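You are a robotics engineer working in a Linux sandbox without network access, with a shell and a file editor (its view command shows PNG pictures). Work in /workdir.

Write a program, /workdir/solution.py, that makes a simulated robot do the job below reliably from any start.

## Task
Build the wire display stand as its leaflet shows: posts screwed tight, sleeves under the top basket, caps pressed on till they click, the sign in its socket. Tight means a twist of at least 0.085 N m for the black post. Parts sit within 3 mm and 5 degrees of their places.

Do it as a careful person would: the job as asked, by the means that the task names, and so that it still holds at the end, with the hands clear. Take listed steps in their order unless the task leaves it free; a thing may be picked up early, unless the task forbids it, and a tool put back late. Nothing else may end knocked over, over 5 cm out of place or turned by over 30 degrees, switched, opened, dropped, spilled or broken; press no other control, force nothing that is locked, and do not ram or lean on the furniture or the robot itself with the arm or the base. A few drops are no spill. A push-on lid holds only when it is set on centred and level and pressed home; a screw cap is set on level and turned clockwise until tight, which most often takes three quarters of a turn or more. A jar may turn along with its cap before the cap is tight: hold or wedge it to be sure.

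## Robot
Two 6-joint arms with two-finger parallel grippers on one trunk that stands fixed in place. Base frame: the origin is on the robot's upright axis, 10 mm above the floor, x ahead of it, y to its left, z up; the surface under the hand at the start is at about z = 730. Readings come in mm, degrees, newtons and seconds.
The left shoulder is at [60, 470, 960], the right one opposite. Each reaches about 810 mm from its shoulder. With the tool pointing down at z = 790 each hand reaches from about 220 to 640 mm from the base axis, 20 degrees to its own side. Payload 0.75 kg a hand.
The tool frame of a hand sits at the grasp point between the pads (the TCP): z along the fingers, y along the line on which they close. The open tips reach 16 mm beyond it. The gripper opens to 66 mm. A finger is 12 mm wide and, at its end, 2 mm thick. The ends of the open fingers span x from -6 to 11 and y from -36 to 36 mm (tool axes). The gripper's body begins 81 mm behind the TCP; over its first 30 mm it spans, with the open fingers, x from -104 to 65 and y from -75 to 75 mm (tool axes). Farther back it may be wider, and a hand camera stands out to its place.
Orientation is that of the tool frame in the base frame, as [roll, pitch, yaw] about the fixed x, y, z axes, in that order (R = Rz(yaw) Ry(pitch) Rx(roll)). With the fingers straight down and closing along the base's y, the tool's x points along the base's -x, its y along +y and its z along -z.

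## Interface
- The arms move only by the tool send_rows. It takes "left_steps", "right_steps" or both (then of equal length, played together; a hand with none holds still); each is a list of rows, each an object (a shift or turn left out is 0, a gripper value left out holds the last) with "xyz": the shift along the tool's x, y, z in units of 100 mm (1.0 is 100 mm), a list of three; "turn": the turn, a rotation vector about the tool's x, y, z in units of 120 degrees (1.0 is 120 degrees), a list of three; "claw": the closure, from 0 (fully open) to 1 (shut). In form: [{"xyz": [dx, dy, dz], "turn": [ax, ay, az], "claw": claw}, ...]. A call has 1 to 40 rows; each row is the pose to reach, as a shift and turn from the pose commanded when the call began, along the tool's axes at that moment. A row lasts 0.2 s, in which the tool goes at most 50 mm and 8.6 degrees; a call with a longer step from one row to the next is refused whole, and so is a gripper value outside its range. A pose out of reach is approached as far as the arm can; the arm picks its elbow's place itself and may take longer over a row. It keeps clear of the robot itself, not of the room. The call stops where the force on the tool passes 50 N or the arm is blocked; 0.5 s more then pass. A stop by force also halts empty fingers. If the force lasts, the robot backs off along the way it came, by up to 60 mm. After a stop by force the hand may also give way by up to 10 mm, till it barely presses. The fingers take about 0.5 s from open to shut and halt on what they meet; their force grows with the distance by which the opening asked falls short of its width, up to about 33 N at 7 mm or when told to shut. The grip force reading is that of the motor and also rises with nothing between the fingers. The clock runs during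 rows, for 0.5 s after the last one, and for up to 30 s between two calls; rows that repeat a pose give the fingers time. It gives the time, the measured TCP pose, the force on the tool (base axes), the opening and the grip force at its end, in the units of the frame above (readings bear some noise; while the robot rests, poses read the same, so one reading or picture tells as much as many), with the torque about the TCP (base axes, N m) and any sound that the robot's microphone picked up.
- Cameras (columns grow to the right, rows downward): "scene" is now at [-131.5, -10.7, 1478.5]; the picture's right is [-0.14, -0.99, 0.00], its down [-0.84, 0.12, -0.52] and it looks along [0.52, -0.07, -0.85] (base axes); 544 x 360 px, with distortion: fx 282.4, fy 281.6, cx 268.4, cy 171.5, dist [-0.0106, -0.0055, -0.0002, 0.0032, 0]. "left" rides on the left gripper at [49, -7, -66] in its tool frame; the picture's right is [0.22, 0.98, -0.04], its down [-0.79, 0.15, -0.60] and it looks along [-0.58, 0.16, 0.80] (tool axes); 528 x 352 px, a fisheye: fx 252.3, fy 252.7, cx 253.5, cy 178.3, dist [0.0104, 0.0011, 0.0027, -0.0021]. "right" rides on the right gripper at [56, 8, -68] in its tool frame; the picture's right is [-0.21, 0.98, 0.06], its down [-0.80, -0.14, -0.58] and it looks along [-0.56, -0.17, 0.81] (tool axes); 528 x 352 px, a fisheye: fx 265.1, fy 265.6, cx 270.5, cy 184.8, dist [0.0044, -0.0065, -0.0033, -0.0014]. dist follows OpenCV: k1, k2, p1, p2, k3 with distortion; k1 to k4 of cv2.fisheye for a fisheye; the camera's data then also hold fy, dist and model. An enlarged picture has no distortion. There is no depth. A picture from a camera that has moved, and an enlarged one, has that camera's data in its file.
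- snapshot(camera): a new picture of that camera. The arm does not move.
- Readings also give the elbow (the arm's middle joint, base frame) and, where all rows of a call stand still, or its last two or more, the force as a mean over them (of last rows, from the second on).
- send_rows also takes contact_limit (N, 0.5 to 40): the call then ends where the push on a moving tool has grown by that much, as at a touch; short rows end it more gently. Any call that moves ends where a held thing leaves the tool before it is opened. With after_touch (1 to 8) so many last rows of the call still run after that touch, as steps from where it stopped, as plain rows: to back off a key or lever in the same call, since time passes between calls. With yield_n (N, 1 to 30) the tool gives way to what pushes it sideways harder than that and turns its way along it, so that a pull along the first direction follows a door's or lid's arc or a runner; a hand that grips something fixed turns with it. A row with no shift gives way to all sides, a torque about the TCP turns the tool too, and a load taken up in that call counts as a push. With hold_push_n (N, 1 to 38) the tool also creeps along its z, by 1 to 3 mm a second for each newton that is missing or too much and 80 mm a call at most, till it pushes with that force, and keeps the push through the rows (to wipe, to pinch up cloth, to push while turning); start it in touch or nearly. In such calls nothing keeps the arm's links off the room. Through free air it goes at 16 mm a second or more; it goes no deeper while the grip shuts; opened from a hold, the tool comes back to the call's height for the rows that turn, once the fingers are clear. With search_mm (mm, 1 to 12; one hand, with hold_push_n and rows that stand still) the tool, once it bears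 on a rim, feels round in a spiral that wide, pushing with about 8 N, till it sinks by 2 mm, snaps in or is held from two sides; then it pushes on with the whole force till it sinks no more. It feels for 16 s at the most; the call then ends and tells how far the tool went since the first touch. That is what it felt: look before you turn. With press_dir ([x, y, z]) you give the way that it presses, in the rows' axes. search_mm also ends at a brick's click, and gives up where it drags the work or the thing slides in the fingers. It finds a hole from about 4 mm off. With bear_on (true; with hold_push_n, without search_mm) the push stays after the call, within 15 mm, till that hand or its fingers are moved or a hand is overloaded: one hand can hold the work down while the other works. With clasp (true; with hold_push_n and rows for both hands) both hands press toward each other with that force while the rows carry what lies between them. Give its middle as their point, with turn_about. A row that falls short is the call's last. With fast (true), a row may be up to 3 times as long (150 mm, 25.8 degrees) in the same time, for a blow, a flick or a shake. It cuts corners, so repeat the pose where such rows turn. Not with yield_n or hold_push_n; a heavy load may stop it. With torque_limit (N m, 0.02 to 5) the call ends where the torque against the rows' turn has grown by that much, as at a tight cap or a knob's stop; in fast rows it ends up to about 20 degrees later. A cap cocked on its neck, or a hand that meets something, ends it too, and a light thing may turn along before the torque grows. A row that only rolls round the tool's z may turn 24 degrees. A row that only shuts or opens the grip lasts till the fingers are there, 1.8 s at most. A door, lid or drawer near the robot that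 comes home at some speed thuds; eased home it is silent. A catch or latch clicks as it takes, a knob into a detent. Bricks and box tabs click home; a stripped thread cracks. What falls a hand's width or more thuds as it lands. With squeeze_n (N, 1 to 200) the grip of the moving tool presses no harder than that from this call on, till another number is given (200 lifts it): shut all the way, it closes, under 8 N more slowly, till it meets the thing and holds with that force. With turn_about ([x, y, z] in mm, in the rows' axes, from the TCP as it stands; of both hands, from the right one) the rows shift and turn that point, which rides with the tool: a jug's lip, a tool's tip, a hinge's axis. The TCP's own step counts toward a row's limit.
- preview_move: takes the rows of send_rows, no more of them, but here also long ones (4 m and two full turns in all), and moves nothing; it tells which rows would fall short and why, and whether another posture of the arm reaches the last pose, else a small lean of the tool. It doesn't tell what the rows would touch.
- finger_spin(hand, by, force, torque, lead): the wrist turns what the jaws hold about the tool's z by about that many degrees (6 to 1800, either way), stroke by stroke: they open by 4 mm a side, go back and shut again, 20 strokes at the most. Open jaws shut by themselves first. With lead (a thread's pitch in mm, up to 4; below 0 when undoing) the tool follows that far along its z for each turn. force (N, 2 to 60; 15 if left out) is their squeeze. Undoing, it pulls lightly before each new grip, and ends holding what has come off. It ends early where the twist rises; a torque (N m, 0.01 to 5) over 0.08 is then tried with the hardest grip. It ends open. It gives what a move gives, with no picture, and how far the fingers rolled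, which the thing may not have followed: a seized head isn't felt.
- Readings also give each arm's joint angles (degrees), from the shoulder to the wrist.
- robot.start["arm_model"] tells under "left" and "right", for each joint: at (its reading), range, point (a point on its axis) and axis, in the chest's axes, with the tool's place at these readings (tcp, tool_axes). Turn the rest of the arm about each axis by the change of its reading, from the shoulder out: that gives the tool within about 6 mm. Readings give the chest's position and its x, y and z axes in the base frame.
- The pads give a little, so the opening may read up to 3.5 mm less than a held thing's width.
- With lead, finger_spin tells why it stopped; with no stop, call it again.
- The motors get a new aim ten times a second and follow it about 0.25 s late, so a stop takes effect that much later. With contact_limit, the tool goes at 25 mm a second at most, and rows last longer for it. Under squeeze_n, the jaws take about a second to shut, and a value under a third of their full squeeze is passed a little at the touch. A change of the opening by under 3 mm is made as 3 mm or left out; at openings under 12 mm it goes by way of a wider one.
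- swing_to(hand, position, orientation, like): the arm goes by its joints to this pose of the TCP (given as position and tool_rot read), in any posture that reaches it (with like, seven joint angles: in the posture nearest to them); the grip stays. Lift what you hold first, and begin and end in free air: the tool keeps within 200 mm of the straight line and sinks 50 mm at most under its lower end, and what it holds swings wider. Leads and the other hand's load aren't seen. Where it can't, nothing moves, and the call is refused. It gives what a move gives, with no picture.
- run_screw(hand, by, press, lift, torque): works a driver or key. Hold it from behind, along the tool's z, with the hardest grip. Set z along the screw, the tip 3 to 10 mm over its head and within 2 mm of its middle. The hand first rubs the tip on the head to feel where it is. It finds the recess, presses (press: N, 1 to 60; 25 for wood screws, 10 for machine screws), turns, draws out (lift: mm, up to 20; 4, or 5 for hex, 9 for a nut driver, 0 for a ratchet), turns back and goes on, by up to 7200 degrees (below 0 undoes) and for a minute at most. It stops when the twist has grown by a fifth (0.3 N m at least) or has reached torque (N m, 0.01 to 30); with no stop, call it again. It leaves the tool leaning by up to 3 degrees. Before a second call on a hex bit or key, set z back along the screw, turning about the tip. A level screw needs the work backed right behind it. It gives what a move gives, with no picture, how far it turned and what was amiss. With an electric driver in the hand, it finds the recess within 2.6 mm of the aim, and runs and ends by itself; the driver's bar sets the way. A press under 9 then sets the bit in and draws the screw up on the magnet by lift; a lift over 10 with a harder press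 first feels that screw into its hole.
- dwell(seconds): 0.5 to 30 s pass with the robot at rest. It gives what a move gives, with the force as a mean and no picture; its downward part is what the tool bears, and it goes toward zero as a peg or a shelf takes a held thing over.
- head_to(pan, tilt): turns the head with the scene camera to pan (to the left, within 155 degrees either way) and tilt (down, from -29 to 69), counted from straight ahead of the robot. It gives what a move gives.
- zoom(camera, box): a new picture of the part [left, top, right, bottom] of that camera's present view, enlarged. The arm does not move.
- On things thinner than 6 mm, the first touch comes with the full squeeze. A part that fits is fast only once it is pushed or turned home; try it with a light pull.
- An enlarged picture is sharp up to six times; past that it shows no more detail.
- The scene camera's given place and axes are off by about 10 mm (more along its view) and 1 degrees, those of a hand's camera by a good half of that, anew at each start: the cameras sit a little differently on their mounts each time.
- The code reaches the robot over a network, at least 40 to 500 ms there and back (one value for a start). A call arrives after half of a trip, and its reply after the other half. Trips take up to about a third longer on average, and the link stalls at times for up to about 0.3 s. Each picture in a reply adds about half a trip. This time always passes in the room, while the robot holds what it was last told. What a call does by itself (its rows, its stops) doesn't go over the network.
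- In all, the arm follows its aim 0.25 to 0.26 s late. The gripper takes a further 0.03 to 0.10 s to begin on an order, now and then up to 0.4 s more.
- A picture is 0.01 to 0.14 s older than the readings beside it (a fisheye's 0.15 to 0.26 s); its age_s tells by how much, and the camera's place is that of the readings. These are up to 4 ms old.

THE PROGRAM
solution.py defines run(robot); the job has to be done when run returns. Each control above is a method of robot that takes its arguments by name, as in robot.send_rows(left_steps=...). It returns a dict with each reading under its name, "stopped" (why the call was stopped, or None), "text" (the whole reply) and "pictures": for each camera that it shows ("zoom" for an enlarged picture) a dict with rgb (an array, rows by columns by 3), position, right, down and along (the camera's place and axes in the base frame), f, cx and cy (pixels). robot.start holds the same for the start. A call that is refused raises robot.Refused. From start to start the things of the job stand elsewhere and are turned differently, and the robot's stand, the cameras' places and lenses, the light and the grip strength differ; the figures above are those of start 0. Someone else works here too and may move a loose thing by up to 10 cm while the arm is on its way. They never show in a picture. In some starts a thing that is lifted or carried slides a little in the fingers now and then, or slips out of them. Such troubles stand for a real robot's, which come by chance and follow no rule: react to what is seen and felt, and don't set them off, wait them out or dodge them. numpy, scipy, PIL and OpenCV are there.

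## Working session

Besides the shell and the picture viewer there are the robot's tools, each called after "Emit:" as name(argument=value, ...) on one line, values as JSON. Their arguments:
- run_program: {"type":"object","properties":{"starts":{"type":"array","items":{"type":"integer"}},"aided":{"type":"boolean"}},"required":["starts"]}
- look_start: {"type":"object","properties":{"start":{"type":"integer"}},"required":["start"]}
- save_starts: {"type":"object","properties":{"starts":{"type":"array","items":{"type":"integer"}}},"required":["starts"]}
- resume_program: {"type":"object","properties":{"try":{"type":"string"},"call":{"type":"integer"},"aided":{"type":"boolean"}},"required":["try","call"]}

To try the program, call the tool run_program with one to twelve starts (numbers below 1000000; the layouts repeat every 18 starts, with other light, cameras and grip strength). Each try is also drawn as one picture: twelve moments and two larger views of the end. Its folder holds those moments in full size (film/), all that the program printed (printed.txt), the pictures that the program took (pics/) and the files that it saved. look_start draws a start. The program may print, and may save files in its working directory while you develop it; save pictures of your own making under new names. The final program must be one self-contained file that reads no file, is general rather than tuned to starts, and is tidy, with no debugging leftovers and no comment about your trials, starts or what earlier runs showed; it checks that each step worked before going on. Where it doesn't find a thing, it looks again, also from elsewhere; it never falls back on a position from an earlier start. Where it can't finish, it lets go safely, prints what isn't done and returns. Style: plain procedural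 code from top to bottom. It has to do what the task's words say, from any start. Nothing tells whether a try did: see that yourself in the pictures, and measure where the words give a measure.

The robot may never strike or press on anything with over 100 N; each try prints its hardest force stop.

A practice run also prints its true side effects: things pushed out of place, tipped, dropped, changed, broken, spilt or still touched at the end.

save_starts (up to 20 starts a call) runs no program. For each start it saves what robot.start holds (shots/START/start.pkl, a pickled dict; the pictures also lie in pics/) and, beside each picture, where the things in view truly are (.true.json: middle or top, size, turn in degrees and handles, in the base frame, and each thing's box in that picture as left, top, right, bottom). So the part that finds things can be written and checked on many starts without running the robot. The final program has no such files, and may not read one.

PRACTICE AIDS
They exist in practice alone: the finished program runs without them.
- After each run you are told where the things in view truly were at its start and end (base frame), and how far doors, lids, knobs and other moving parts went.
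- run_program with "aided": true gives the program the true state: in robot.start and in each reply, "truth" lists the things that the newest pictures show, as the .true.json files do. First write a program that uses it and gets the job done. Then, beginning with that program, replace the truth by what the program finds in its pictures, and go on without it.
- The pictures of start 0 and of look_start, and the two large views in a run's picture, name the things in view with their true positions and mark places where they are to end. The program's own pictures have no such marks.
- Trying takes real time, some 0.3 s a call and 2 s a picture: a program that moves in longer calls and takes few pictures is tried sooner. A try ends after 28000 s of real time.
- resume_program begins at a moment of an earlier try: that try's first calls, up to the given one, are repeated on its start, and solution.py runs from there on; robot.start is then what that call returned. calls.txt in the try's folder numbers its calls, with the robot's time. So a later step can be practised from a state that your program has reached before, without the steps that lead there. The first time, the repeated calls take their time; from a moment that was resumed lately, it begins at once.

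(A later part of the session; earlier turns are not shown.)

```bash
cd /workdir && cat src/kin.py src/motion.py
```

```text
"""Builds the wire display stand with two arms and their hand cameras.

Lengths are in mm and angles in degrees. A pose is a 4 x 4 matrix; most functions also take stacks of them.
"""
import cv2
import numpy as np
from scipy import ndimage
from scipy.linalg import block_diag
from scipy.optimize import linear_sum_assignment
from scipy.sparse.csgraph import dijkstra
from scipy.spatial.transform import Rotation


class Trouble(Exception):
    """A step that could not be done."""


# ---------------------------------------------------------------- poses

UP = np.array([0.0, 0.0, 1.0])
ORIGIN = np.zeros(3)


def rot_about(axis, deg):
    i, j = (axis + 1) % 3, (axis + 2) % 3
    out = np.zeros(np.shape(deg) + (3, 3))
    out[..., axis, axis] = 1.0
    out[..., i, i] = out[..., j, j] = np.cos(np.radians(deg))
    out[..., j, i] = np.sin(np.radians(deg))
    out[..., i, j] = -out[..., j, i]
    return out


def rot_x(deg):
    return rot_about(0, deg)


def rot_y(deg):
    return rot_about(1, deg)


def rot_z(deg):
    return rot_about(2, deg)


def rot_of(vector):
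    return Rotation.from_rotvec(vector, degrees=True).as_matrix()


def vector_of(rot):
    return Rotation.from_matrix(rot).as_rotvec(degrees=True)


def pose(rot, position=ORIGIN):
    out = np.zeros(np.broadcast_shapes(np.shape(rot)[:-2], np.shape(position)[:-1]) + (4, 4))
    out[..., :3, :3] = rot
    out[..., :3, 3] = position
    out[..., 3, 3] = 1.0
    return out


def shift(position):
    return pose(np.eye(3), position)


def inverse(frame):
    back = np.swapaxes(frame[..., :3, :3], -1, -2)
    return pose(back, -(back @ frame[..., :3, 3:])[..., 0])


def apply(frame, points):
    points = np.asarray(points, float)
    turned = points @ np.swapaxes(frame[..., :3, :3], -1, -2)
    return turned + (frame[..., :3, 3] if points.ndim == 1 or frame.ndim == 2 else frame[..., None, :3, 3])


def length(v):
    return np.linalg.norm(v, axis=-1)


def unit(v):
    return np.asarray(v, float) / np.maximum(length(v), 1e-12)[..., None]


def wrap(deg, period=360.0):
    return (deg + period / 2) % period - period / 2


def angle_of(y, x):
    return np.degrees(np.arctan2(y, x))


def yaw_of(frame):
    return angle_of(frame[..., 1, 0], frame[..., 0, 0])


def tilt_of(frame):
    return angle_of(length(frame[..., :2, 2]), frame[..., 2, 2])


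def grid(*axes):
    return np.stack(np.meshgrid(*axes, indexing="ij"), -1).reshape(-1, len(axes)).astype(float)


def pose_gap(goal, frame, point=ORIGIN):
    """The shift of a point that rides on a frame, and the turn, that lead from the frame to the goal."""
    return np.append(apply(goal, point) - apply(frame, point), vector_of(goal[:3, :3] @ frame[:3, :3].T))


# ---------------------------------------------------------------- the arms' build

HANDS = ("left", "right")
OTHER = {"left": "right", "right": "left"}
SIDE = {"left": -1.0, "right": 1.0}
SHOULDER = {"left": np.array([60.0, 470.0, 960.0]), "right": np.array([60.0, -470.0, 960.0])}
UPPER_ARM = np.array([59.55, 0.0, 300.0])
FOREARM = 300.0
HAND_LENGTH = 199.7
JOINT_LOW = np.array([-168.0, -98.0, 22.0, -165.0, -96.0, -165.0])
JOINT_HIGH = np.array([168.0, 69.0, 170.0, 165.0, 118.0, 165.0])
TOOL_IN_LINK = rot_y(90.0)
FULL_OPENING = 66.0


def chain(hand, q):
    """Tool pose, a point on each joint's axis, and the axes, for joint angles q."""
    s = SIDE[hand]
    waist = rot_z(s * q[..., 0])
    elbow = SHOULDER[hand] + waist @ rot_y(q[..., 1]) @ UPPER_ARM
    fore = waist @ rot_y(q[..., 1] + q[..., 2] - 90.0)
    wrist = elbow + FOREARM * fore[..., 0]
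    rolled = fore @ rot_x(s * q[..., 3])
    link = rolled @ rot_y(q[..., 4]) @ rot_x(s * q[..., 5])
    shoulder = np.broadcast_to(SHOULDER[hand], elbow.shape)
    points = np.stack([shoulder, shoulder, elbow, wrist, wrist, wrist], -2)
    axes = np.stack([s * waist[..., 2], waist[..., 1], waist[..., 1],
                     s * fore[..., 0], rolled[..., 1], s * link[..., 0]], -2)
    return pose(link @ TOOL_IN_LINK, wrist + HAND_LENGTH * link[..., 0]), points, axes


def forward(hand, q):
    return chain(hand, q)[0]


def jacobian(hand, q, point=ORIGIN):
    """Tool pose, and the shift of a point on the tool and its turn for one degree of each joint."""
    tool, points, axes = chain(hand, q)
    return tool, np.vstack([np.radians(np.cross(axes, apply(tool, point) - points)).T, axes.T])


def joints_for(hand, tool):
    """Joint angles for a tool pose, with the forearm rolled least; NaN where it is out of reach."""
    s = SIDE[hand]
    wrist = tool[..., :3, 3] - HAND_LENGTH * tool[..., :3, 2] - SHOULDER[hand]
    upper, span, crook = length(UPPER_ARM), length(wrist), angle_of(UPPER_ARM[0], UPPER_ARM[2])
    raised = np.arccos(np.clip((upper ** 2 + span ** 2 - FOREARM ** 2) / (2 * upper * span), -1, 1))
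    bent = np.arccos(np.clip((span ** 2 - upper ** 2 - FOREARM ** 2) / (2 * upper * FOREARM), -1, 1))
    yaw = angle_of(wrist[..., 1], wrist[..., 0])
    q1 = angle_of(length(wrist[..., :2]), wrist[..., 2]) - np.degrees(raised) - crook
    q2 = np.degrees(bent) + crook
    link = rot_y(90.0 - q1 - q2) @ rot_z(-yaw) @ tool[..., :3, :3] @ TOOL_IN_LINK.T
    q3 = wrap(angle_of(link[..., 1, 0], -link[..., 2, 0]), 180.0)
    link = rot_x(-q3) @ link
    q4 = angle_of(-link[..., 2, 0], link[..., 0, 0])
    q5 = angle_of(-link[..., 1, 2], link[..., 1, 1])
    q = np.stack([s * yaw, q1, q2, s * q3, q4, s * q5], -1)
    return np.where(np.all((q >= JOINT_LOW) & (q <= JOINT_HIGH), -1, keepdims=True), q, np.nan)


def solve_near(hand, goal, q, point=ORIGIN):
    """Joint angles close to q that bring a point of the tool to its place at the goal pose."""
    weight = np.array([1, 1, 1, 3, 3, 3.0])
    start = q
    for _ in range(12):
        tool, slopes = jacobian(hand, q, point)
        step = np.linalg.lstsq(np.vstack([slopes * weight[:, None], 0.15 * np.eye(6)]),
                               np.append(pose_gap(goal, tool, point) * weight, 0.15 * (start - q)), rcond=None)[0]
        q = np.clip(q + step / max(1.0, np.abs(step).max() / 15), JOINT_LOW - 2, JOINT_HIGH + 2)
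        if np.abs(step).max() < 0.005:
            break
    return q


def tool_rot(heading, tilt, roll=0.0):
    """Tool axes: fingers tilted from straight down toward the heading, then rolled about themselves."""
    return rot_z(heading) @ rot_y(180.0 - tilt) @ rot_z(roll)


def bearing(hand, point):
    return angle_of(point[..., 1] - SHOULDER[hand][1], point[..., 0] - SHOULDER[hand][0])


# ---------------------------------------------------------------- reading and moving the arms

WEIGHT = {"base": 0.0, "basket": 0.38, "post": 0.03, "sleeve": 0.0, "cap": 0.0, "sign": 0.0}
SHOULDER_STRENGTH = 11.3        # N m of gravity against which a shoulder still rises


def gravity_torques(hand, q, kg=0.0, centre=ORIGIN):
    """What each joint bears of the arm's weight and of a load, whose centre is given in the tool's frame."""
    tool, points, axes = chain(hand, q)
    shoulder, elbow, wrist = (points[..., k, :] for k in (1, 2, 3))
    masses = ((0.8, 0.35 * shoulder + 0.65 * elbow, 2), (0.75, (elbow + wrist) / 2, 3),
              (0.8, apply(tool, [-15.0, 0.0, -115.0]), 6), (kg, (tool @ shift(centre))[..., :3, 3], 6))
    return sum(-9.81e-3 * kg * np.cross(axes, place[..., None, :] - points)[..., 2] * (np.arange(6) < joints)
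               for kg, place, joints in masses)


def burden(job, hand, q):
    load = job[hand]["load"]
    if load:
        return gravity_torques(hand, q, WEIGHT[load["kind"]], load["held"][:3, 3])
    return gravity_torques(hand, q, -job[hand].get("push", 0.0) / 9.81)


def note_readings(job, reply):
    """Keep both arms' readings; the pose reading sharpens the coarser joint readings."""
    for hand in HANDS:
        arm = job[hand]
        read = pose(Rotation.from_euler("xyz", reply[hand + "_tool_rot"], degrees=True).as_matrix(),
                    reply[hand + "_position"])
        q = np.delete(np.array(reply[hand + "_joint angles"], float), 2)
        tool, slopes = jacobian(hand, q)
        weight = np.array([1, 1, 1, 2, 2, 2.0])
        q += np.linalg.lstsq(np.vstack([slopes * weight[:, None], 2 * np.eye(6)]),
                             np.append(pose_gap(read, tool) * weight, np.zeros(6)), rcond=None)[0]
        arm["way"] = np.clip(arm["way"] + (q - arm.get("q", q)) / 0.25, -1, 1)
        arm.update(q=q, read=read, width=reply[hand + "_width"], gravity=burden(job, hand, q),
                   force=np.array(reply[hand + "_wrist_force"]), torque=np.array(reply[hand + "_ft_torque"]))
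    job.update(still=False, heard=job.get("heard", "") + str(reply.get("heard") or ""))
    return reply


def rest(job):
    """Let the arms come to rest, so that readings and pictures agree."""
    if not job["still"]:
        note_readings(job, job["robot"].dwell(seconds=0.5))
        job["still"] = True


def joint_errors(errors, gravity, way):
    """By how much the joints truly differ from their readings: offset, give under load, and play."""
    return errors[:6] + errors[6:12] * gravity + errors[12:18] * way


def true_joints(job, hand):
    arm = job[hand]
    return arm["q"] + joint_errors(arm["errors"], arm["gravity"], arm["way"])


def true_tool(job, hand):
    return forward(hand, true_joints(job, hand))


def command_for(job, hand, q, way):
    """The command that leaves the soft joints truly at q when they arrive going this way (0: staying)."""
    arm, gravity = job[hand], burden(job, hand, q)
    sag = np.array([0, 0.155, 0.125, 0.75, 0.42, 0]) * gravity + arm["sag"]
    friction = np.array([0.11, 0.34 + 0.068 * abs(gravity[1]), 0.3 + 0.055 * abs(gravity[2]), 0.12, 0.22, 0.22]) + arm["friction"]
    friction[2] -= np.interp(q[2], (25, 35, 55), (0.45, 0.2, 0.0))      # a stretched elbow is shaken loose by the aim's jitter
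    return q - joint_errors(arm["errors"], gravity, np.where(way, way, arm["way"])) - sag + way * friction


def swing_to_command(job, hand, command):
    goal = forward(hand, command)
    reply = note_readings(job, job["robot"].swing_to(
        hand=hand, position=goal[:3, 3].tolist(), like=np.insert(command, 2, 0.0).tolist(),
        orientation=Rotation.from_matrix(goal[:3, :3]).as_euler("xyz", degrees=True).tolist()))
    job[hand]["aim"] = command_for(job, hand, true_joints(job, hand), np.zeros(6)) if reply["stopped"] else command
    return reply


def play(job, hand, commands, opening=None, **options):
    """Send joint commands as rows. Tells whether all of them were played."""
    arm = job[hand]
    filled, last = [], arm["aim"]
    for q in commands:
        gap = pose_gap(forward(hand, q), forward(hand, last))
        turn_limit = 23.0 if np.array_equal(q[:5], arm["aim"][:5]) and np.array_equal(q[:5], last[:5]) else 7.5
        count = int(max(1, np.ceil(length(gap[:3]) / 42), np.ceil(length(gap[3:]) / turn_limit),
                        np.ceil(np.abs(q - last).max() / 23)))
        filled += list(np.linspace(last, q, count + 1)[1:])
        last = q
    for first in range(0, len(filled), 40):
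        batch = np.array(filled[first:first + 40])
        rows = [{"xyz": (step[:3, 3] / 100).tolist(), "turn": (vector_of(step[:3, :3]) / 120).tolist()}
                for step in inverse(forward(hand, arm["aim"])) @ forward(hand, batch)]
        if opening is not None:
            rows[0]["claw"] = float(np.clip(1 - opening / FULL_OPENING, 0, 1))
        reply = note_readings(job, job["robot"].send_rows(**{hand + "_steps": rows}, **options))
        arm["aim"] = batch[-1]
        if reply["stopped"]:
            note(job, "stop", reply["stopped"])  #dev
            arm["aim"] = command_for(job, hand, true_joints(job, hand), np.zeros(6))
            return False
    return True


def follow(job, hand, path, learn=True, **options):
    """Lead the true joints along a path, allowing for sag and friction, and learn from where they end."""
    arm = job[hand]
    last, commands = true_joints(job, hand), []
    for q in path:
        way = np.sign(q - last) * (np.abs(q - last) > 0.02)
        commands.append(command_for(job, hand, q, way))
        last = q
    done = play(job, hand, commands, **options)
    if done and learn and abs(arm["force"][2]) < 12:
        miss = np.clip(true_joints(job, hand) - last, -0.8, 0.8) * [1, 1, 1, abs(last[4]) > 25, 1, 0]
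        arm["sag"] = np.clip(arm["sag"] + 0.35 * miss, -1.5, 1.5)
        arm["friction"] = np.clip(arm["friction"] - 0.15 * miss * way, -0.1, 0.3)
    return done


def straight_joints(hand, q, goal, step, point=ORIGIN):
    """Joint angles along the straight way from q to the goal pose."""
    first = forward(hand, q)
    gap = pose_gap(goal, first)
    path = [q]
    for share in np.linspace(0, 1, int(max(length(gap[:3]) / step, length(gap[3:]) / 4.0)) + 2)[1:]:
        between = pose(rot_of(gap[3:] * share) @ first[:3, :3], first[:3, 3] + gap[:3] * share)
        path.append(solve_near(hand, between, path[-1], point))
    return path[1:]


def glide(job, hand, goal, step=10.0, point=ORIGIN, **options):
    """Move the true tool along a straight line, step mm a row."""
    return follow(job, hand, straight_joints(hand, true_joints(job, hand), goal, step, point), **options)


def nudge(job, hand, wanted, point=ORIGIN, lever=0.0, learn=True, rows=1):
    """Shift and turn the tool a little, by as few joints as will do it, since each joint that moves adds its error.

    The shift is that of the given point of the tool; a degree of turn counts as lever millimetres.
    """
    q = true_joints(job, hand)
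    weight = np.append([1.0, 1.0, 0.3], lever * np.array([0.3, 0.3, 1.0]))
    slopes = jacobian(hand, q, point)[1] * weight[:, None]
    choices = []
    for used in grid(*[(0, 1)] * 6):
        step = np.linalg.lstsq(np.vstack([slopes * used, 0.4 * np.eye(6)]), np.append(wanted * weight, np.zeros(6)), rcond=None)[0]
        cost = length(slopes @ step - wanted * weight) ** 2 + used @ [0.12, 0.1, 0.2, 0.6, 0.2, 0.1] + 0.4 * step @ step
        choices.append((cost, step))
    return follow(job, hand, np.linspace(q, q + min(choices, key=lambda choice: choice[0])[1], rows + 1)[1:], learn)


def settle(job, hand, goal, point=ORIGIN, within=0.8, height=1.5, tries=8, lever=0.0):
    """Creep till a point of the tool stands where the goal pose puts it. Returns what is still missing."""
    for attempt in range(tries + 1):
        gap = pose_gap(goal, true_tool(job, hand), point)
        miss = max(np.hypot(length(gap[:2]), lever * gap[5]) / within, (abs(gap[2]) + lever * length(gap[3:5]) / 2) / height)
        aligned = length(gap[3:]) < 1.2 or attempt > 1
        if attempt == tries or job[hand]["force"][2] > 15 or (miss < max(1, attempt / 2.5) and aligned):
            return gap[:3]
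        if aligned and length(gap[:3]) < 6:
            nudge(job, hand, gap, point, lever)
        else:
            glide(job, hand, goal, 6.0, point)


def swing(job, hand, q, halvings=3):
    """Go by the joints to the true angles q."""
    start = true_joints(job, hand)
    job[hand]["sag"] *= 0.5
    try:
        reply = swing_to_command(job, hand, command_for(job, hand, q, np.sign(np.round(q - start))))
    except job["robot"].Refused as refusal:
        if not halvings:
            raise Trouble("the %s arm cannot swing: %s" % (hand, refusal))
        swing(job, hand, (start + q) / 2, halvings - 1)
        swing(job, hand, q, halvings - 1)
        return
    if reply["stopped"]:
        raise Trouble("the %s arm was stopped on its way: %s" % (hand, reply["stopped"]))


def travel(job, hand, goal):
    """Bring an arm to true joint angles by a clear way; slowly with the basket, or while the shoulder rises under strain."""
    load = job[hand]["load"]
    for q in route(job, hand, goal):
        start = true_joints(job, hand)
        path = np.linspace(start, q, 3 + int(np.abs((q - start) / [2, 2, 2, 5, 4, 6]).max()))[1:]
        slow = (burden(job, hand, path)[:, 1] > 8.5) & (q[1] < start[1] - 5) | bool(load and load["kind"] == "basket")
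        if slow.any() and not follow(job, hand, path[:np.flatnonzero(slow)[-1] + 1]):
            raise Trouble("the %s arm was stopped on its way" % hand)
        swing(job, hand, q)
    rest(job)


def set_grip(job, hand, opening):
    job[hand]["asked"] = opening
    play(job, hand, [job[hand]["aim"]], opening, squeeze_n=200)
    return job[hand]["width"]
```

```bash
cd /workdir && cat src/shapes.py src/space.py src/world.py src/devlog.py
```

```text
# ---------------------------------------------------------------- the kit's shapes, at full size

WANTED = {"sign": 1, "post": 4, "sleeve": 4, "cap": 4}
ROUND = ("post", "sleeve", "cap")
CORNERS = np.array([[110.0, 60.0, 0.0], [-110.0, 60.0, 0.0], [-110.0, -60.0, 0.0], [110.0, -60.0, 0.0]])
SHELF_HEIGHT = 17.7
WIRE_PITCH = 18.5
STUD_FOOT = 58.0
STUD_TOP = 67.0
POST_LENGTH = 150.0
RING_TOP = 98.0
FLANGE = 3.1
SLEEVE_TOP = 26.0
CAP_TOP = 16.0
TONGUE = 10.0
PLATE_FOOT = 26.0
BAND_FOOT = 57.6
SIGN_TOP = 76.0
SOCKET = np.array([0.0, 67.6, 23.6])


def rod(start, end, radius, end_radius=None):
    return [*start, *end, radius, radius if end_radius is None else end_radius]


def lathe(profile, places=(ORIGIN,)):
    """Upright rods from (bottom, top, bottom radius, top radius) rows."""
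    return [rod((x, y, z0), (x, y, z1), r0, r1) for x, y, _ in places for z0, z1, r0, r1 in profile]


def wire_shelf(z):
    rods = [rod((x, -60, z + 4.3), (x, 60, z + 4.3), 1.2) for x in WIRE_PITCH * np.arange(-4, 5)]
    heights = (z + 1.95, z + 21.7)
    xs, ys = np.linspace(-96.6, 96.6, 9), np.linspace(-46.6, 46.6, 5)
    for s in (1, -1):
        for h in heights:
            rods += [rod((-97, 60 * s, h), (97, 60 * s, h), 1.8), rod((110 * s, -47, h), (110 * s, 47, h), 1.8)]
        rods.append(rod((-110, 30 * s, z + 1.8), (110, 30 * s, z + 1.8), 1.8))
        rods += [rod((xs[k], 60 * s, heights[k % 2]), (xs[k + 1], 60 * s, heights[1 - k % 2]), 1.3) for k in range(8)]
        rods += [rod((110 * s, ys[k], heights[k % 2]), (110 * s, ys[k + 1], heights[1 - k % 2]), 1.3) for k in range(4)]
    return rods


SHAPES = {
    "base": lathe([(0, 4.4, 11, 11), (4.4, 16.8, 7.6, 7.6), (16.8, 41.6, 13.4, 13.4), (41.6, STUD_FOOT, 7.8, 7.8)], CORNERS)
    + wire_shelf(SHELF_HEIGHT),
    "basket": lathe([(0, 24.1, 14, 14)], CORNERS) + wire_shelf(0.0),
    "post": lathe([(0, RING_TOP - 1.4, 7.94, 7.94), (RING_TOP - 1.4, RING_TOP, 10.18, 10.18),
                   (RING_TOP, POST_LENGTH - 0.9, 7.94, 7.94), (POST_LENGTH - 0.9, POST_LENGTH, 7.94, 6.94)]),
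    "sleeve": lathe([(0, FLANGE, 13.9, 13.9), (FLANGE, SLEEVE_TOP, 11, 10.14)]),
    "cap": lathe([(0, 12.9, 10.8, 10.8), (12.9, CAP_TOP, 10.8, 8)]),
}


def circle(radius, z):
    return rot_z(np.arange(0, 361, 15.0)) @ [radius, 0, z]


def box_edges(low, high):
    """The twelve edges of a box, each with the ways that the faces on both sides of it look."""
    middle, half = np.add(low, high) / 2, np.subtract(high, low) / 2
    return [(middle + half * (one * first + other * second + np.outer((-1, 1), along)), one * first, other * second)
            for along, first, second in (np.roll(np.eye(3), k, axis=0) for k in range(3)) for one, other in grid((-1, 1), (-1, 1))]


PLATE = box_edges((-50, -1.9, PLATE_FOOT), (50, 1.9, SIGN_TOP))
BAND = [(grid((-49.6, 49.6), (2 * side,), (BAND_FOOT, SIGN_TOP - 0.4))[[0, 1, 3, 2, 0]], [0, side, 0], ORIGIN) for side in (1, -1)]

# Lines of points that show where just one of the two faces beside them looks toward the camera.
LINES = {"post": [(circle(6.94, POST_LENGTH), UP, ORIGIN)],
         "sleeve": [(circle(8.42, SLEEVE_TOP), UP, ORIGIN), (circle(8.42, 0), -UP, ORIGIN)],
         "cap": [(circle(8, CAP_TOP), UP, ORIGIN), (circle(8.2, 0), -UP, ORIGIN)],
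         "plate": PLATE + BAND, "ridge": [(grid((-50, 50), (-2.7, 2.7), (SIGN_TOP,)), UP, ORIGIN)],
         "sign": PLATE + BAND + box_edges((-TONGUE, -1.9, 0), (TONGUE, 1.9, PLATE_FOOT))}
# Points that are red, and the way that their face looks.
PAINT = {"cap": [(circle(5, 16), UP)],
         "sign": [(grid(np.linspace(-47, 47, 20), (2 * side,), (59.3, 73.7)), [0, side, 0]) for side in (1, -1)]}


def rods_of(job, kind):
    return np.array(SHAPES.get(kind, [])).reshape(-1, 8) * job["scale"]


def shape_of(job, kind):
    return rods_of(job, kind), [(line * job["scale"], np.array(faces)) for line, *faces in LINES.get(kind, [])]


def things_of(job, *kinds):
    return [thing for thing in job["things"] if thing["kind"] in kinds]


def in_state(things, *states):
    return [thing for thing in things if thing["state"] in states]


def points_along(rods, spacing):
    """Points on the rods' axes, with the radius there and the length that each stands for."""
    points = []
    for one in rods:
        span = length(one[3:6] - one[:3])
        count = int(np.ceil(span / spacing))
        points += [[*(one[:3] + t * (one[3:6] - one[:3])), one[6], span / count] for t in (np.arange(count) + 0.5) / count]
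    return np.array(points)


def outer_points(job, thing):
    """The corners of a box round a thing."""
    balls = thing_balls(job, thing["kind"])
    return apply(thing["pose"], grid(*zip((balls[:, :3] - balls[:, 3:]).min(0), (balls[:, :3] + balls[:, 3:]).max(0))))


# ---------------------------------------------------------------- keeping clear of things

# Balls (x, y, z, radius) that cover one finger, from its pad outward, and the rest of the hand.
FINGER_BALLS = np.array([[0, 1, 13, 3], [5, 1, 13, 3], [-1, 2.5, 6, 4], [6, 2.5, 6, 4], [-3, 4, -2, 5], [8, 4, -2, 5],
                         [-5, 6, -12, 6.5], [9, 6, -12, 6.5], [-8, 10, -25, 9], [10, 10, -25, 9],
                         [-11, 16, -42, 13], [12, 16, -42, 13], [-13, 20, -62, 18], [13, 20, -62, 18]])
HAND_BALLS = np.vstack([grid((-6, 6), (-61, -44, -27, 27, 44, 61), (-89,), (16,)), grid((-15, 15), (-12, 12), (-96,), (22,)),
                        [[-88, -8, -115, 32], [-88, 8, -115, 32], [-50, 0, -135, 25], [42, 0, -110, 16],
                         [0, 0, -125, 40], [0, 0, -160, 38], [0, 0, -200, 38]]])


def prism(centre, yaw, half, rounding, bottom, top):
    """An upright obstacle whose ground plan is a rectangle, widened all round by the rounding."""
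    return [centre[0], centre[1], np.cos(np.radians(yaw)), np.sin(np.radians(yaw)), *half, rounding, bottom, top]


def ball_gaps(balls, prisms):
    """Distance of each ball from the nearest prism."""
    x, y, z, radius = np.moveaxis(balls, -1, 0).astype(np.float32)
    gap = np.full(x.shape, 1000.0, np.float32)
    for cx, cy, c, s, half_x, half_y, rounding, bottom, top in np.float32(prisms):
        along = np.maximum(np.abs(c * (x - cx) + s * (y - cy)) - half_x, 0)
        across = np.maximum(np.abs(c * (y - cy) - s * (x - cx)) - half_y, 0)
        beside = np.maximum(np.sqrt(along ** 2 + across ** 2) - rounding, 0)
        beyond = np.maximum(np.maximum(bottom - z, z - top), 0)
        gap = np.minimum(gap, np.sqrt(beside ** 2 + beyond ** 2))
    return gap - radius


def placed_balls(frame, balls):
    centres = apply(frame, balls[:, :3])
    return np.concatenate([centres, np.broadcast_to(balls[:, 3:], centres.shape[:-1] + (1,))], -1)


def hand_balls(job, hand, opening=None):
    """Balls that cover a hand, in the tool's frame: as it is now with its load, or empty at a given opening."""
    arm = job[hand]
    finger = FINGER_BALLS + [0, (arm["width"] if opening is None else opening) / 2, 0, 0]
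    camera = np.append(apply(arm["mount"], [0, 0, -9.0]), 15.0)
    balls = [finger, finger * [1, -1, 1, 1], HAND_BALLS, [camera, (camera + [42, 0, -110, 11]) / 2]]
    if opening is None and arm["load"]:
        balls.append(placed_balls(arm["load"]["held"], thing_balls(job, arm["load"]["kind"])))
    return np.vstack(balls)


def arm_balls(hand, q, balls):
    tool, points, _ = chain(hand, q)
    share = np.linspace(0.15, 1.0, 7)[:, None]
    fore = points[..., 3:4, :] * (1 - share) + points[..., 2:3, :] * share
    return np.concatenate([placed_balls(tool, balls), np.insert(fore, 3, 38.0, axis=-1)], -2)


def clearance(job, hand, q, balls, prisms):
    """Least distance of an arm at joint angles q from the prisms."""
    return ball_gaps(arm_balls(hand, q, balls), prisms).min(-1)


def gap_to_other_arm(job, hand, q, balls):
    mine = arm_balls(hand, q, balls).astype(np.float32)
    gap = np.full(mine.shape[:-1], 1000.0)
    for ball in arm_balls(OTHER[hand], true_joints(job, OTHER[hand]), hand_balls(job, OTHER[hand])):
        gap = np.minimum(gap, length(mine[..., :3] - ball[:3]) - ball[3])
    return (gap - mine[..., 3]).min(-1) - 10.0


def free_room(job, hand, q, balls, prisms):
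    return np.minimum(clearance(job, hand, q, balls, prisms), gap_to_other_arm(job, hand, q, balls))


def route(job, hand, goal):
    """Joint angles to pass, one after the other, on a clear way to the goal."""
    start, balls, prisms = true_joints(job, hand), hand_balls(job, hand), obstacles(job)
    travel = np.array([9.0, 9.0, 7.0, 3.0, 4.5, 2.5])
    ends = np.array([start, goal])
    at_ends = free_room(job, hand, ends, balls, prisms)
    chance = np.random.default_rng(0)

    def is_clear(first, last, margin):
        qs = np.linspace(first, last, 3 + int(length((last - first) * travel) / 12))
        heights = forward(hand, qs)[:, 2, 3]
        needed = np.min(at_ends - 1.0 + length((qs[:, None] - ends) * travel) / 12, axis=1)
        too_heavy = last[1] < first[1] - 1 and burden(job, hand, qs[-len(qs) // 2:])[:, 1].max() > SHOULDER_STRENGTH
        return (heights.min() > min(heights[0], heights[-1]) - 30 and not too_heavy
                and np.all(free_room(job, hand, qs, balls, prisms) >= np.minimum(needed, margin)))

    for count, margin in ((0, 20.0), (150, 20.0), (500, 12.0), (1200, 6.0)):
        spread = np.array([12, 12, 15, 25, 25, 30]) * chance.uniform(0.2, 2.0, (count, 1))
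        nodes = start + (goal - start) * np.clip(chance.uniform(-0.3, 1.3, (count, 1)), 0, 1)
        nodes += spread * (chance.normal(size=(count, 6)) - [0, 1, 0.3, 0, 0, 0])
        nodes = np.clip(nodes, JOINT_LOW, JOINT_HIGH)
        nodes = np.vstack([ends, nodes[(free_room(job, hand, nodes, balls, prisms) > margin + 8)
                                       & (np.abs(nodes[:, 4]) > 10)]])
        cost = length((nodes[:, None] - nodes) * travel) + 120.0
        passed = set()
        for _ in range(count + 1):
            before = dijkstra(cost, indices=1, return_predecessors=True)[1]
            if before[0] < 0:
                break
            path = [0]
            while path[-1] != 1:
                a, b = path[-1], before[path[-1]]
                if (a, b) not in passed and not is_clear(nodes[a], nodes[b], margin):
                    cost[a, b] = cost[b, a] = 0.0
                    break
                passed.add((a, b))
                path.append(b)
            else:
                return nodes[path[1:]]
    raise Trouble("the %s arm finds no clear way" % hand)


def thing_balls(job, kind):
    """Balls that cover a thing, in its own frame."""
    if kind in ("base", "basket"):
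        balls = grid(np.linspace(-110, 110, 9), np.linspace(-60, 60, 5), (12,), (14,))
        if kind == "base":
            balls = np.vstack([balls + [0, 0, SHELF_HEIGHT, 0], grid((-110, 110), (-60, 60), (11, 57), (11,))])
    elif kind == "sign":
        balls = np.vstack([grid(np.linspace(-42, 42, 6), (0,), (38, 53, 68), (8,)), grid((-5, 5), (0,), (6, 18), (6,))])
    else:
        balls = {"post": grid((0,), (0,), np.linspace(9, 141, 11), (9.5,)), "cap": np.array([[0, 0, 8, 12.0]]),
                 "sleeve": np.array([[0, 0, 9, 15.0], [0, 0, 17, 12.0]])}[kind]
    return balls * job["scale"]


def box_in(frame, centre, half, rounding, bottom, top):
    """A prism given in an upright frame."""
    return prism(apply(frame, [*centre[:2], 0]), yaw_of(frame), half, rounding, frame[2, 3] + bottom, frame[2, 3] + top)


# Front and left side from the table's corner, bottom and top: the side table's slab and frame, and what stands on it.
SIDE_TABLE = ((-50, -10, 130, 162), (-20, -40, -700, 162), (180, -40, 0, 210), (180, -80, 0, 700), (70, -260, 0, 300),
              (40, 130, 490, 700))


def room_prisms(job):
    """The table, the robot's bench, the leaflet, and the higher table with its lamp beyond the table's right edge."""
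    corner = shift(UP * job["table"]) @ job["corner"]
    return [prism((600, 0), 0, (2000, 2000), 0, 0, job["table"]),
            prism((-100, 0), 0, (310, 2000), 0, 0, 840),
            prism((1290, 0), 0, (500, 2000), 0, 0, job["table"] + 300),
            *(box_in(corner, (front + 500, left - 500), (500, 500), 0, bottom, top) for front, left, bottom, top in SIDE_TABLE)]


def thing_prisms(job, kind, frame):
    if tilt_of(frame) > 20:
        return [prism(ball, 0, (0, 0), ball[3], ball[2] - ball[3], ball[2] + ball[3])
                for ball in placed_balls(frame, thing_balls(job, kind))]
    boxes = {"base": [(0, 0, 112, 62, 0, SHELF_HEIGHT, SHELF_HEIGHT + 24)] + [(x, y, 0, 0, 13, 0, STUD_TOP) for x, y, _ in CORNERS],
             "basket": [(0, 0, 112, 62, 0, 0, 24), (0, 66, 14, 6, 0, 0, 26)] + [(x, y, 0, 0, 14, 0, 24) for x, y, _ in CORNERS],
             "sign": [(0, 0, 50, 2, 0, PLATE_FOOT, SIGN_TOP), (0, 0, TONGUE, 2, 0, 0, PLATE_FOOT)],
             "post": [(0, 0, 0, 0, 10, 0, POST_LENGTH)], "sleeve": [(0, 0, 0, 0, 13, 0, 26)], "cap": [(0, 0, 0, 0, 11, 0, 16)]}
    return [box_in(frame, box[:2], box[2:4], *box[4:]) for box in np.array(boxes[kind]) * job["scale"]]


def fixture_prisms(fixture):
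    return [box_in(fixture["pose"] @ frame, (0, 0), half, 0, -BOARD_TOP, top) for frame, half, top in fixture["boxes"]]


def obstacles(job, ignore=()):
    """All that stands in the arms' way. Till the table has been surveyed, the arms keep high above it."""
    prisms = room_prisms(job) + [prism((740, 0), 0, (500, 2000), 0, 0, job["table"] + 165)] * (not job["surveyed"])
    for thing in job["fixtures"] + job["things"]:
        if thing["state"] not in ("held", "lost") and not any(thing is other for other in ignore):
            prisms += fixture_prisms(thing) if "boxes" in thing else thing_prisms(job, thing["kind"], thing["pose"])
    return prisms

# ---- development only ----
import pickle, time, traceback, zlib, base64
np.set_printoptions(suppress=True, precision=2, linewidth=200, legacy='1.25')
class Logged:
    def __init__(s, robot):
        s.r = robot; s.start = robot.start; s.Refused = robot.Refused; s.n = 0
        s.log = [(0, 'start', {}, s.strip(robot.start))]; s.truth = robot.start.get('truth')
    def strip(s, r):
        o = {k: v for k, v in r.items() if k != 'pictures'}
        o['pictures'] = {c: {k: v for k, v in p.items() if k != 'rgb'} for c, p in r.get('pictures', {}).items()}
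        return o
    def __getattr__(s, name):
        def f(**kw):
            s.n += 1
            try:
                r = getattr(s.r, name)(**kw)
            except s.Refused as e:
                s.log.append((s.n, name, kw, {'refused': str(e)})); NOTES.append('%d refused %s' % (s.n, str(e)[:150])); raise
            s.log.append((s.n, name, kw, s.strip(r)))
            if r.get('truth'): s.truth = r['truth']
            for k, v in r.items():
                if 'out of reach' in k or 'sound' in k or 'hear' in k: NOTES.append('%d %s: %s' % (s.n, k[:80], str(v)[:80]))
            return r
        return f
EXTRA = {'pics': {}, 'marks': {}}; NOTES = []
def note(job, *what):
    NOTES.append('%d ' % job['robot'].n + ' '.join('%.2f' % w if isinstance(w, (float, np.floating)) else str(w) for w in what))
def slim(p): return {k: v for k, v in p.items() if k not in ('rgb', 'tints', 'hidden')}
_take = take_picture
def take_picture(job, *a, **k):
    p = _take(job, *a, **k); p['dbg'] = []; EXTRA['pics'][p['n']] = slim(p); return p
def frozen(job):
    j = {k: v for k, v in job.items() if k not in ('robot', 'views')}
    for h in HANDS: j[h] = dict(j[h], lens=dict(slim(j[h]['lens']), shape=j[h]['lens']['rgb'].shape))
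    return zlib.compress(pickle.dumps(j))
def thaw(robot, blob):
    job = pickle.loads(zlib.decompress(blob)); job.update(robot=robot, views=[])
    for h in HANDS: job[h]['lens']['rgb'] = np.zeros(job[h]['lens']['shape'], np.uint8)
    return job
def mark(job, name):
    EXTRA['marks'][name] = (job['robot'].n, frozen(job)); note(job, 'MARK', name)
_inner_run = run
def run(robot):
    L = Logged(robot)
    t0 = time.time(); c0 = time.process_time()
    try:
        _inner_run(L)
    except Exception:
        NOTES.append(" > ".join(f.name + ":" + str(f.lineno) for f in traceback.extract_tb(__import__("sys").exc_info()[2])[2:]) + " " + traceback.format_exc().splitlines()[-1]); print(traceback.format_exc().splitlines()[-1])
    finally:
        pickle.dump(L.log, open('log.pkl', 'wb'))
        pickle.dump(EXTRA, open('extra.pkl', 'wb'))
        open('notes.txt', 'w').write('\n'.join(NOTES) + '\n')
        print('real %.0f s, cpu %.0f s' % (time.time() - t0, time.process_time() - c0))
```

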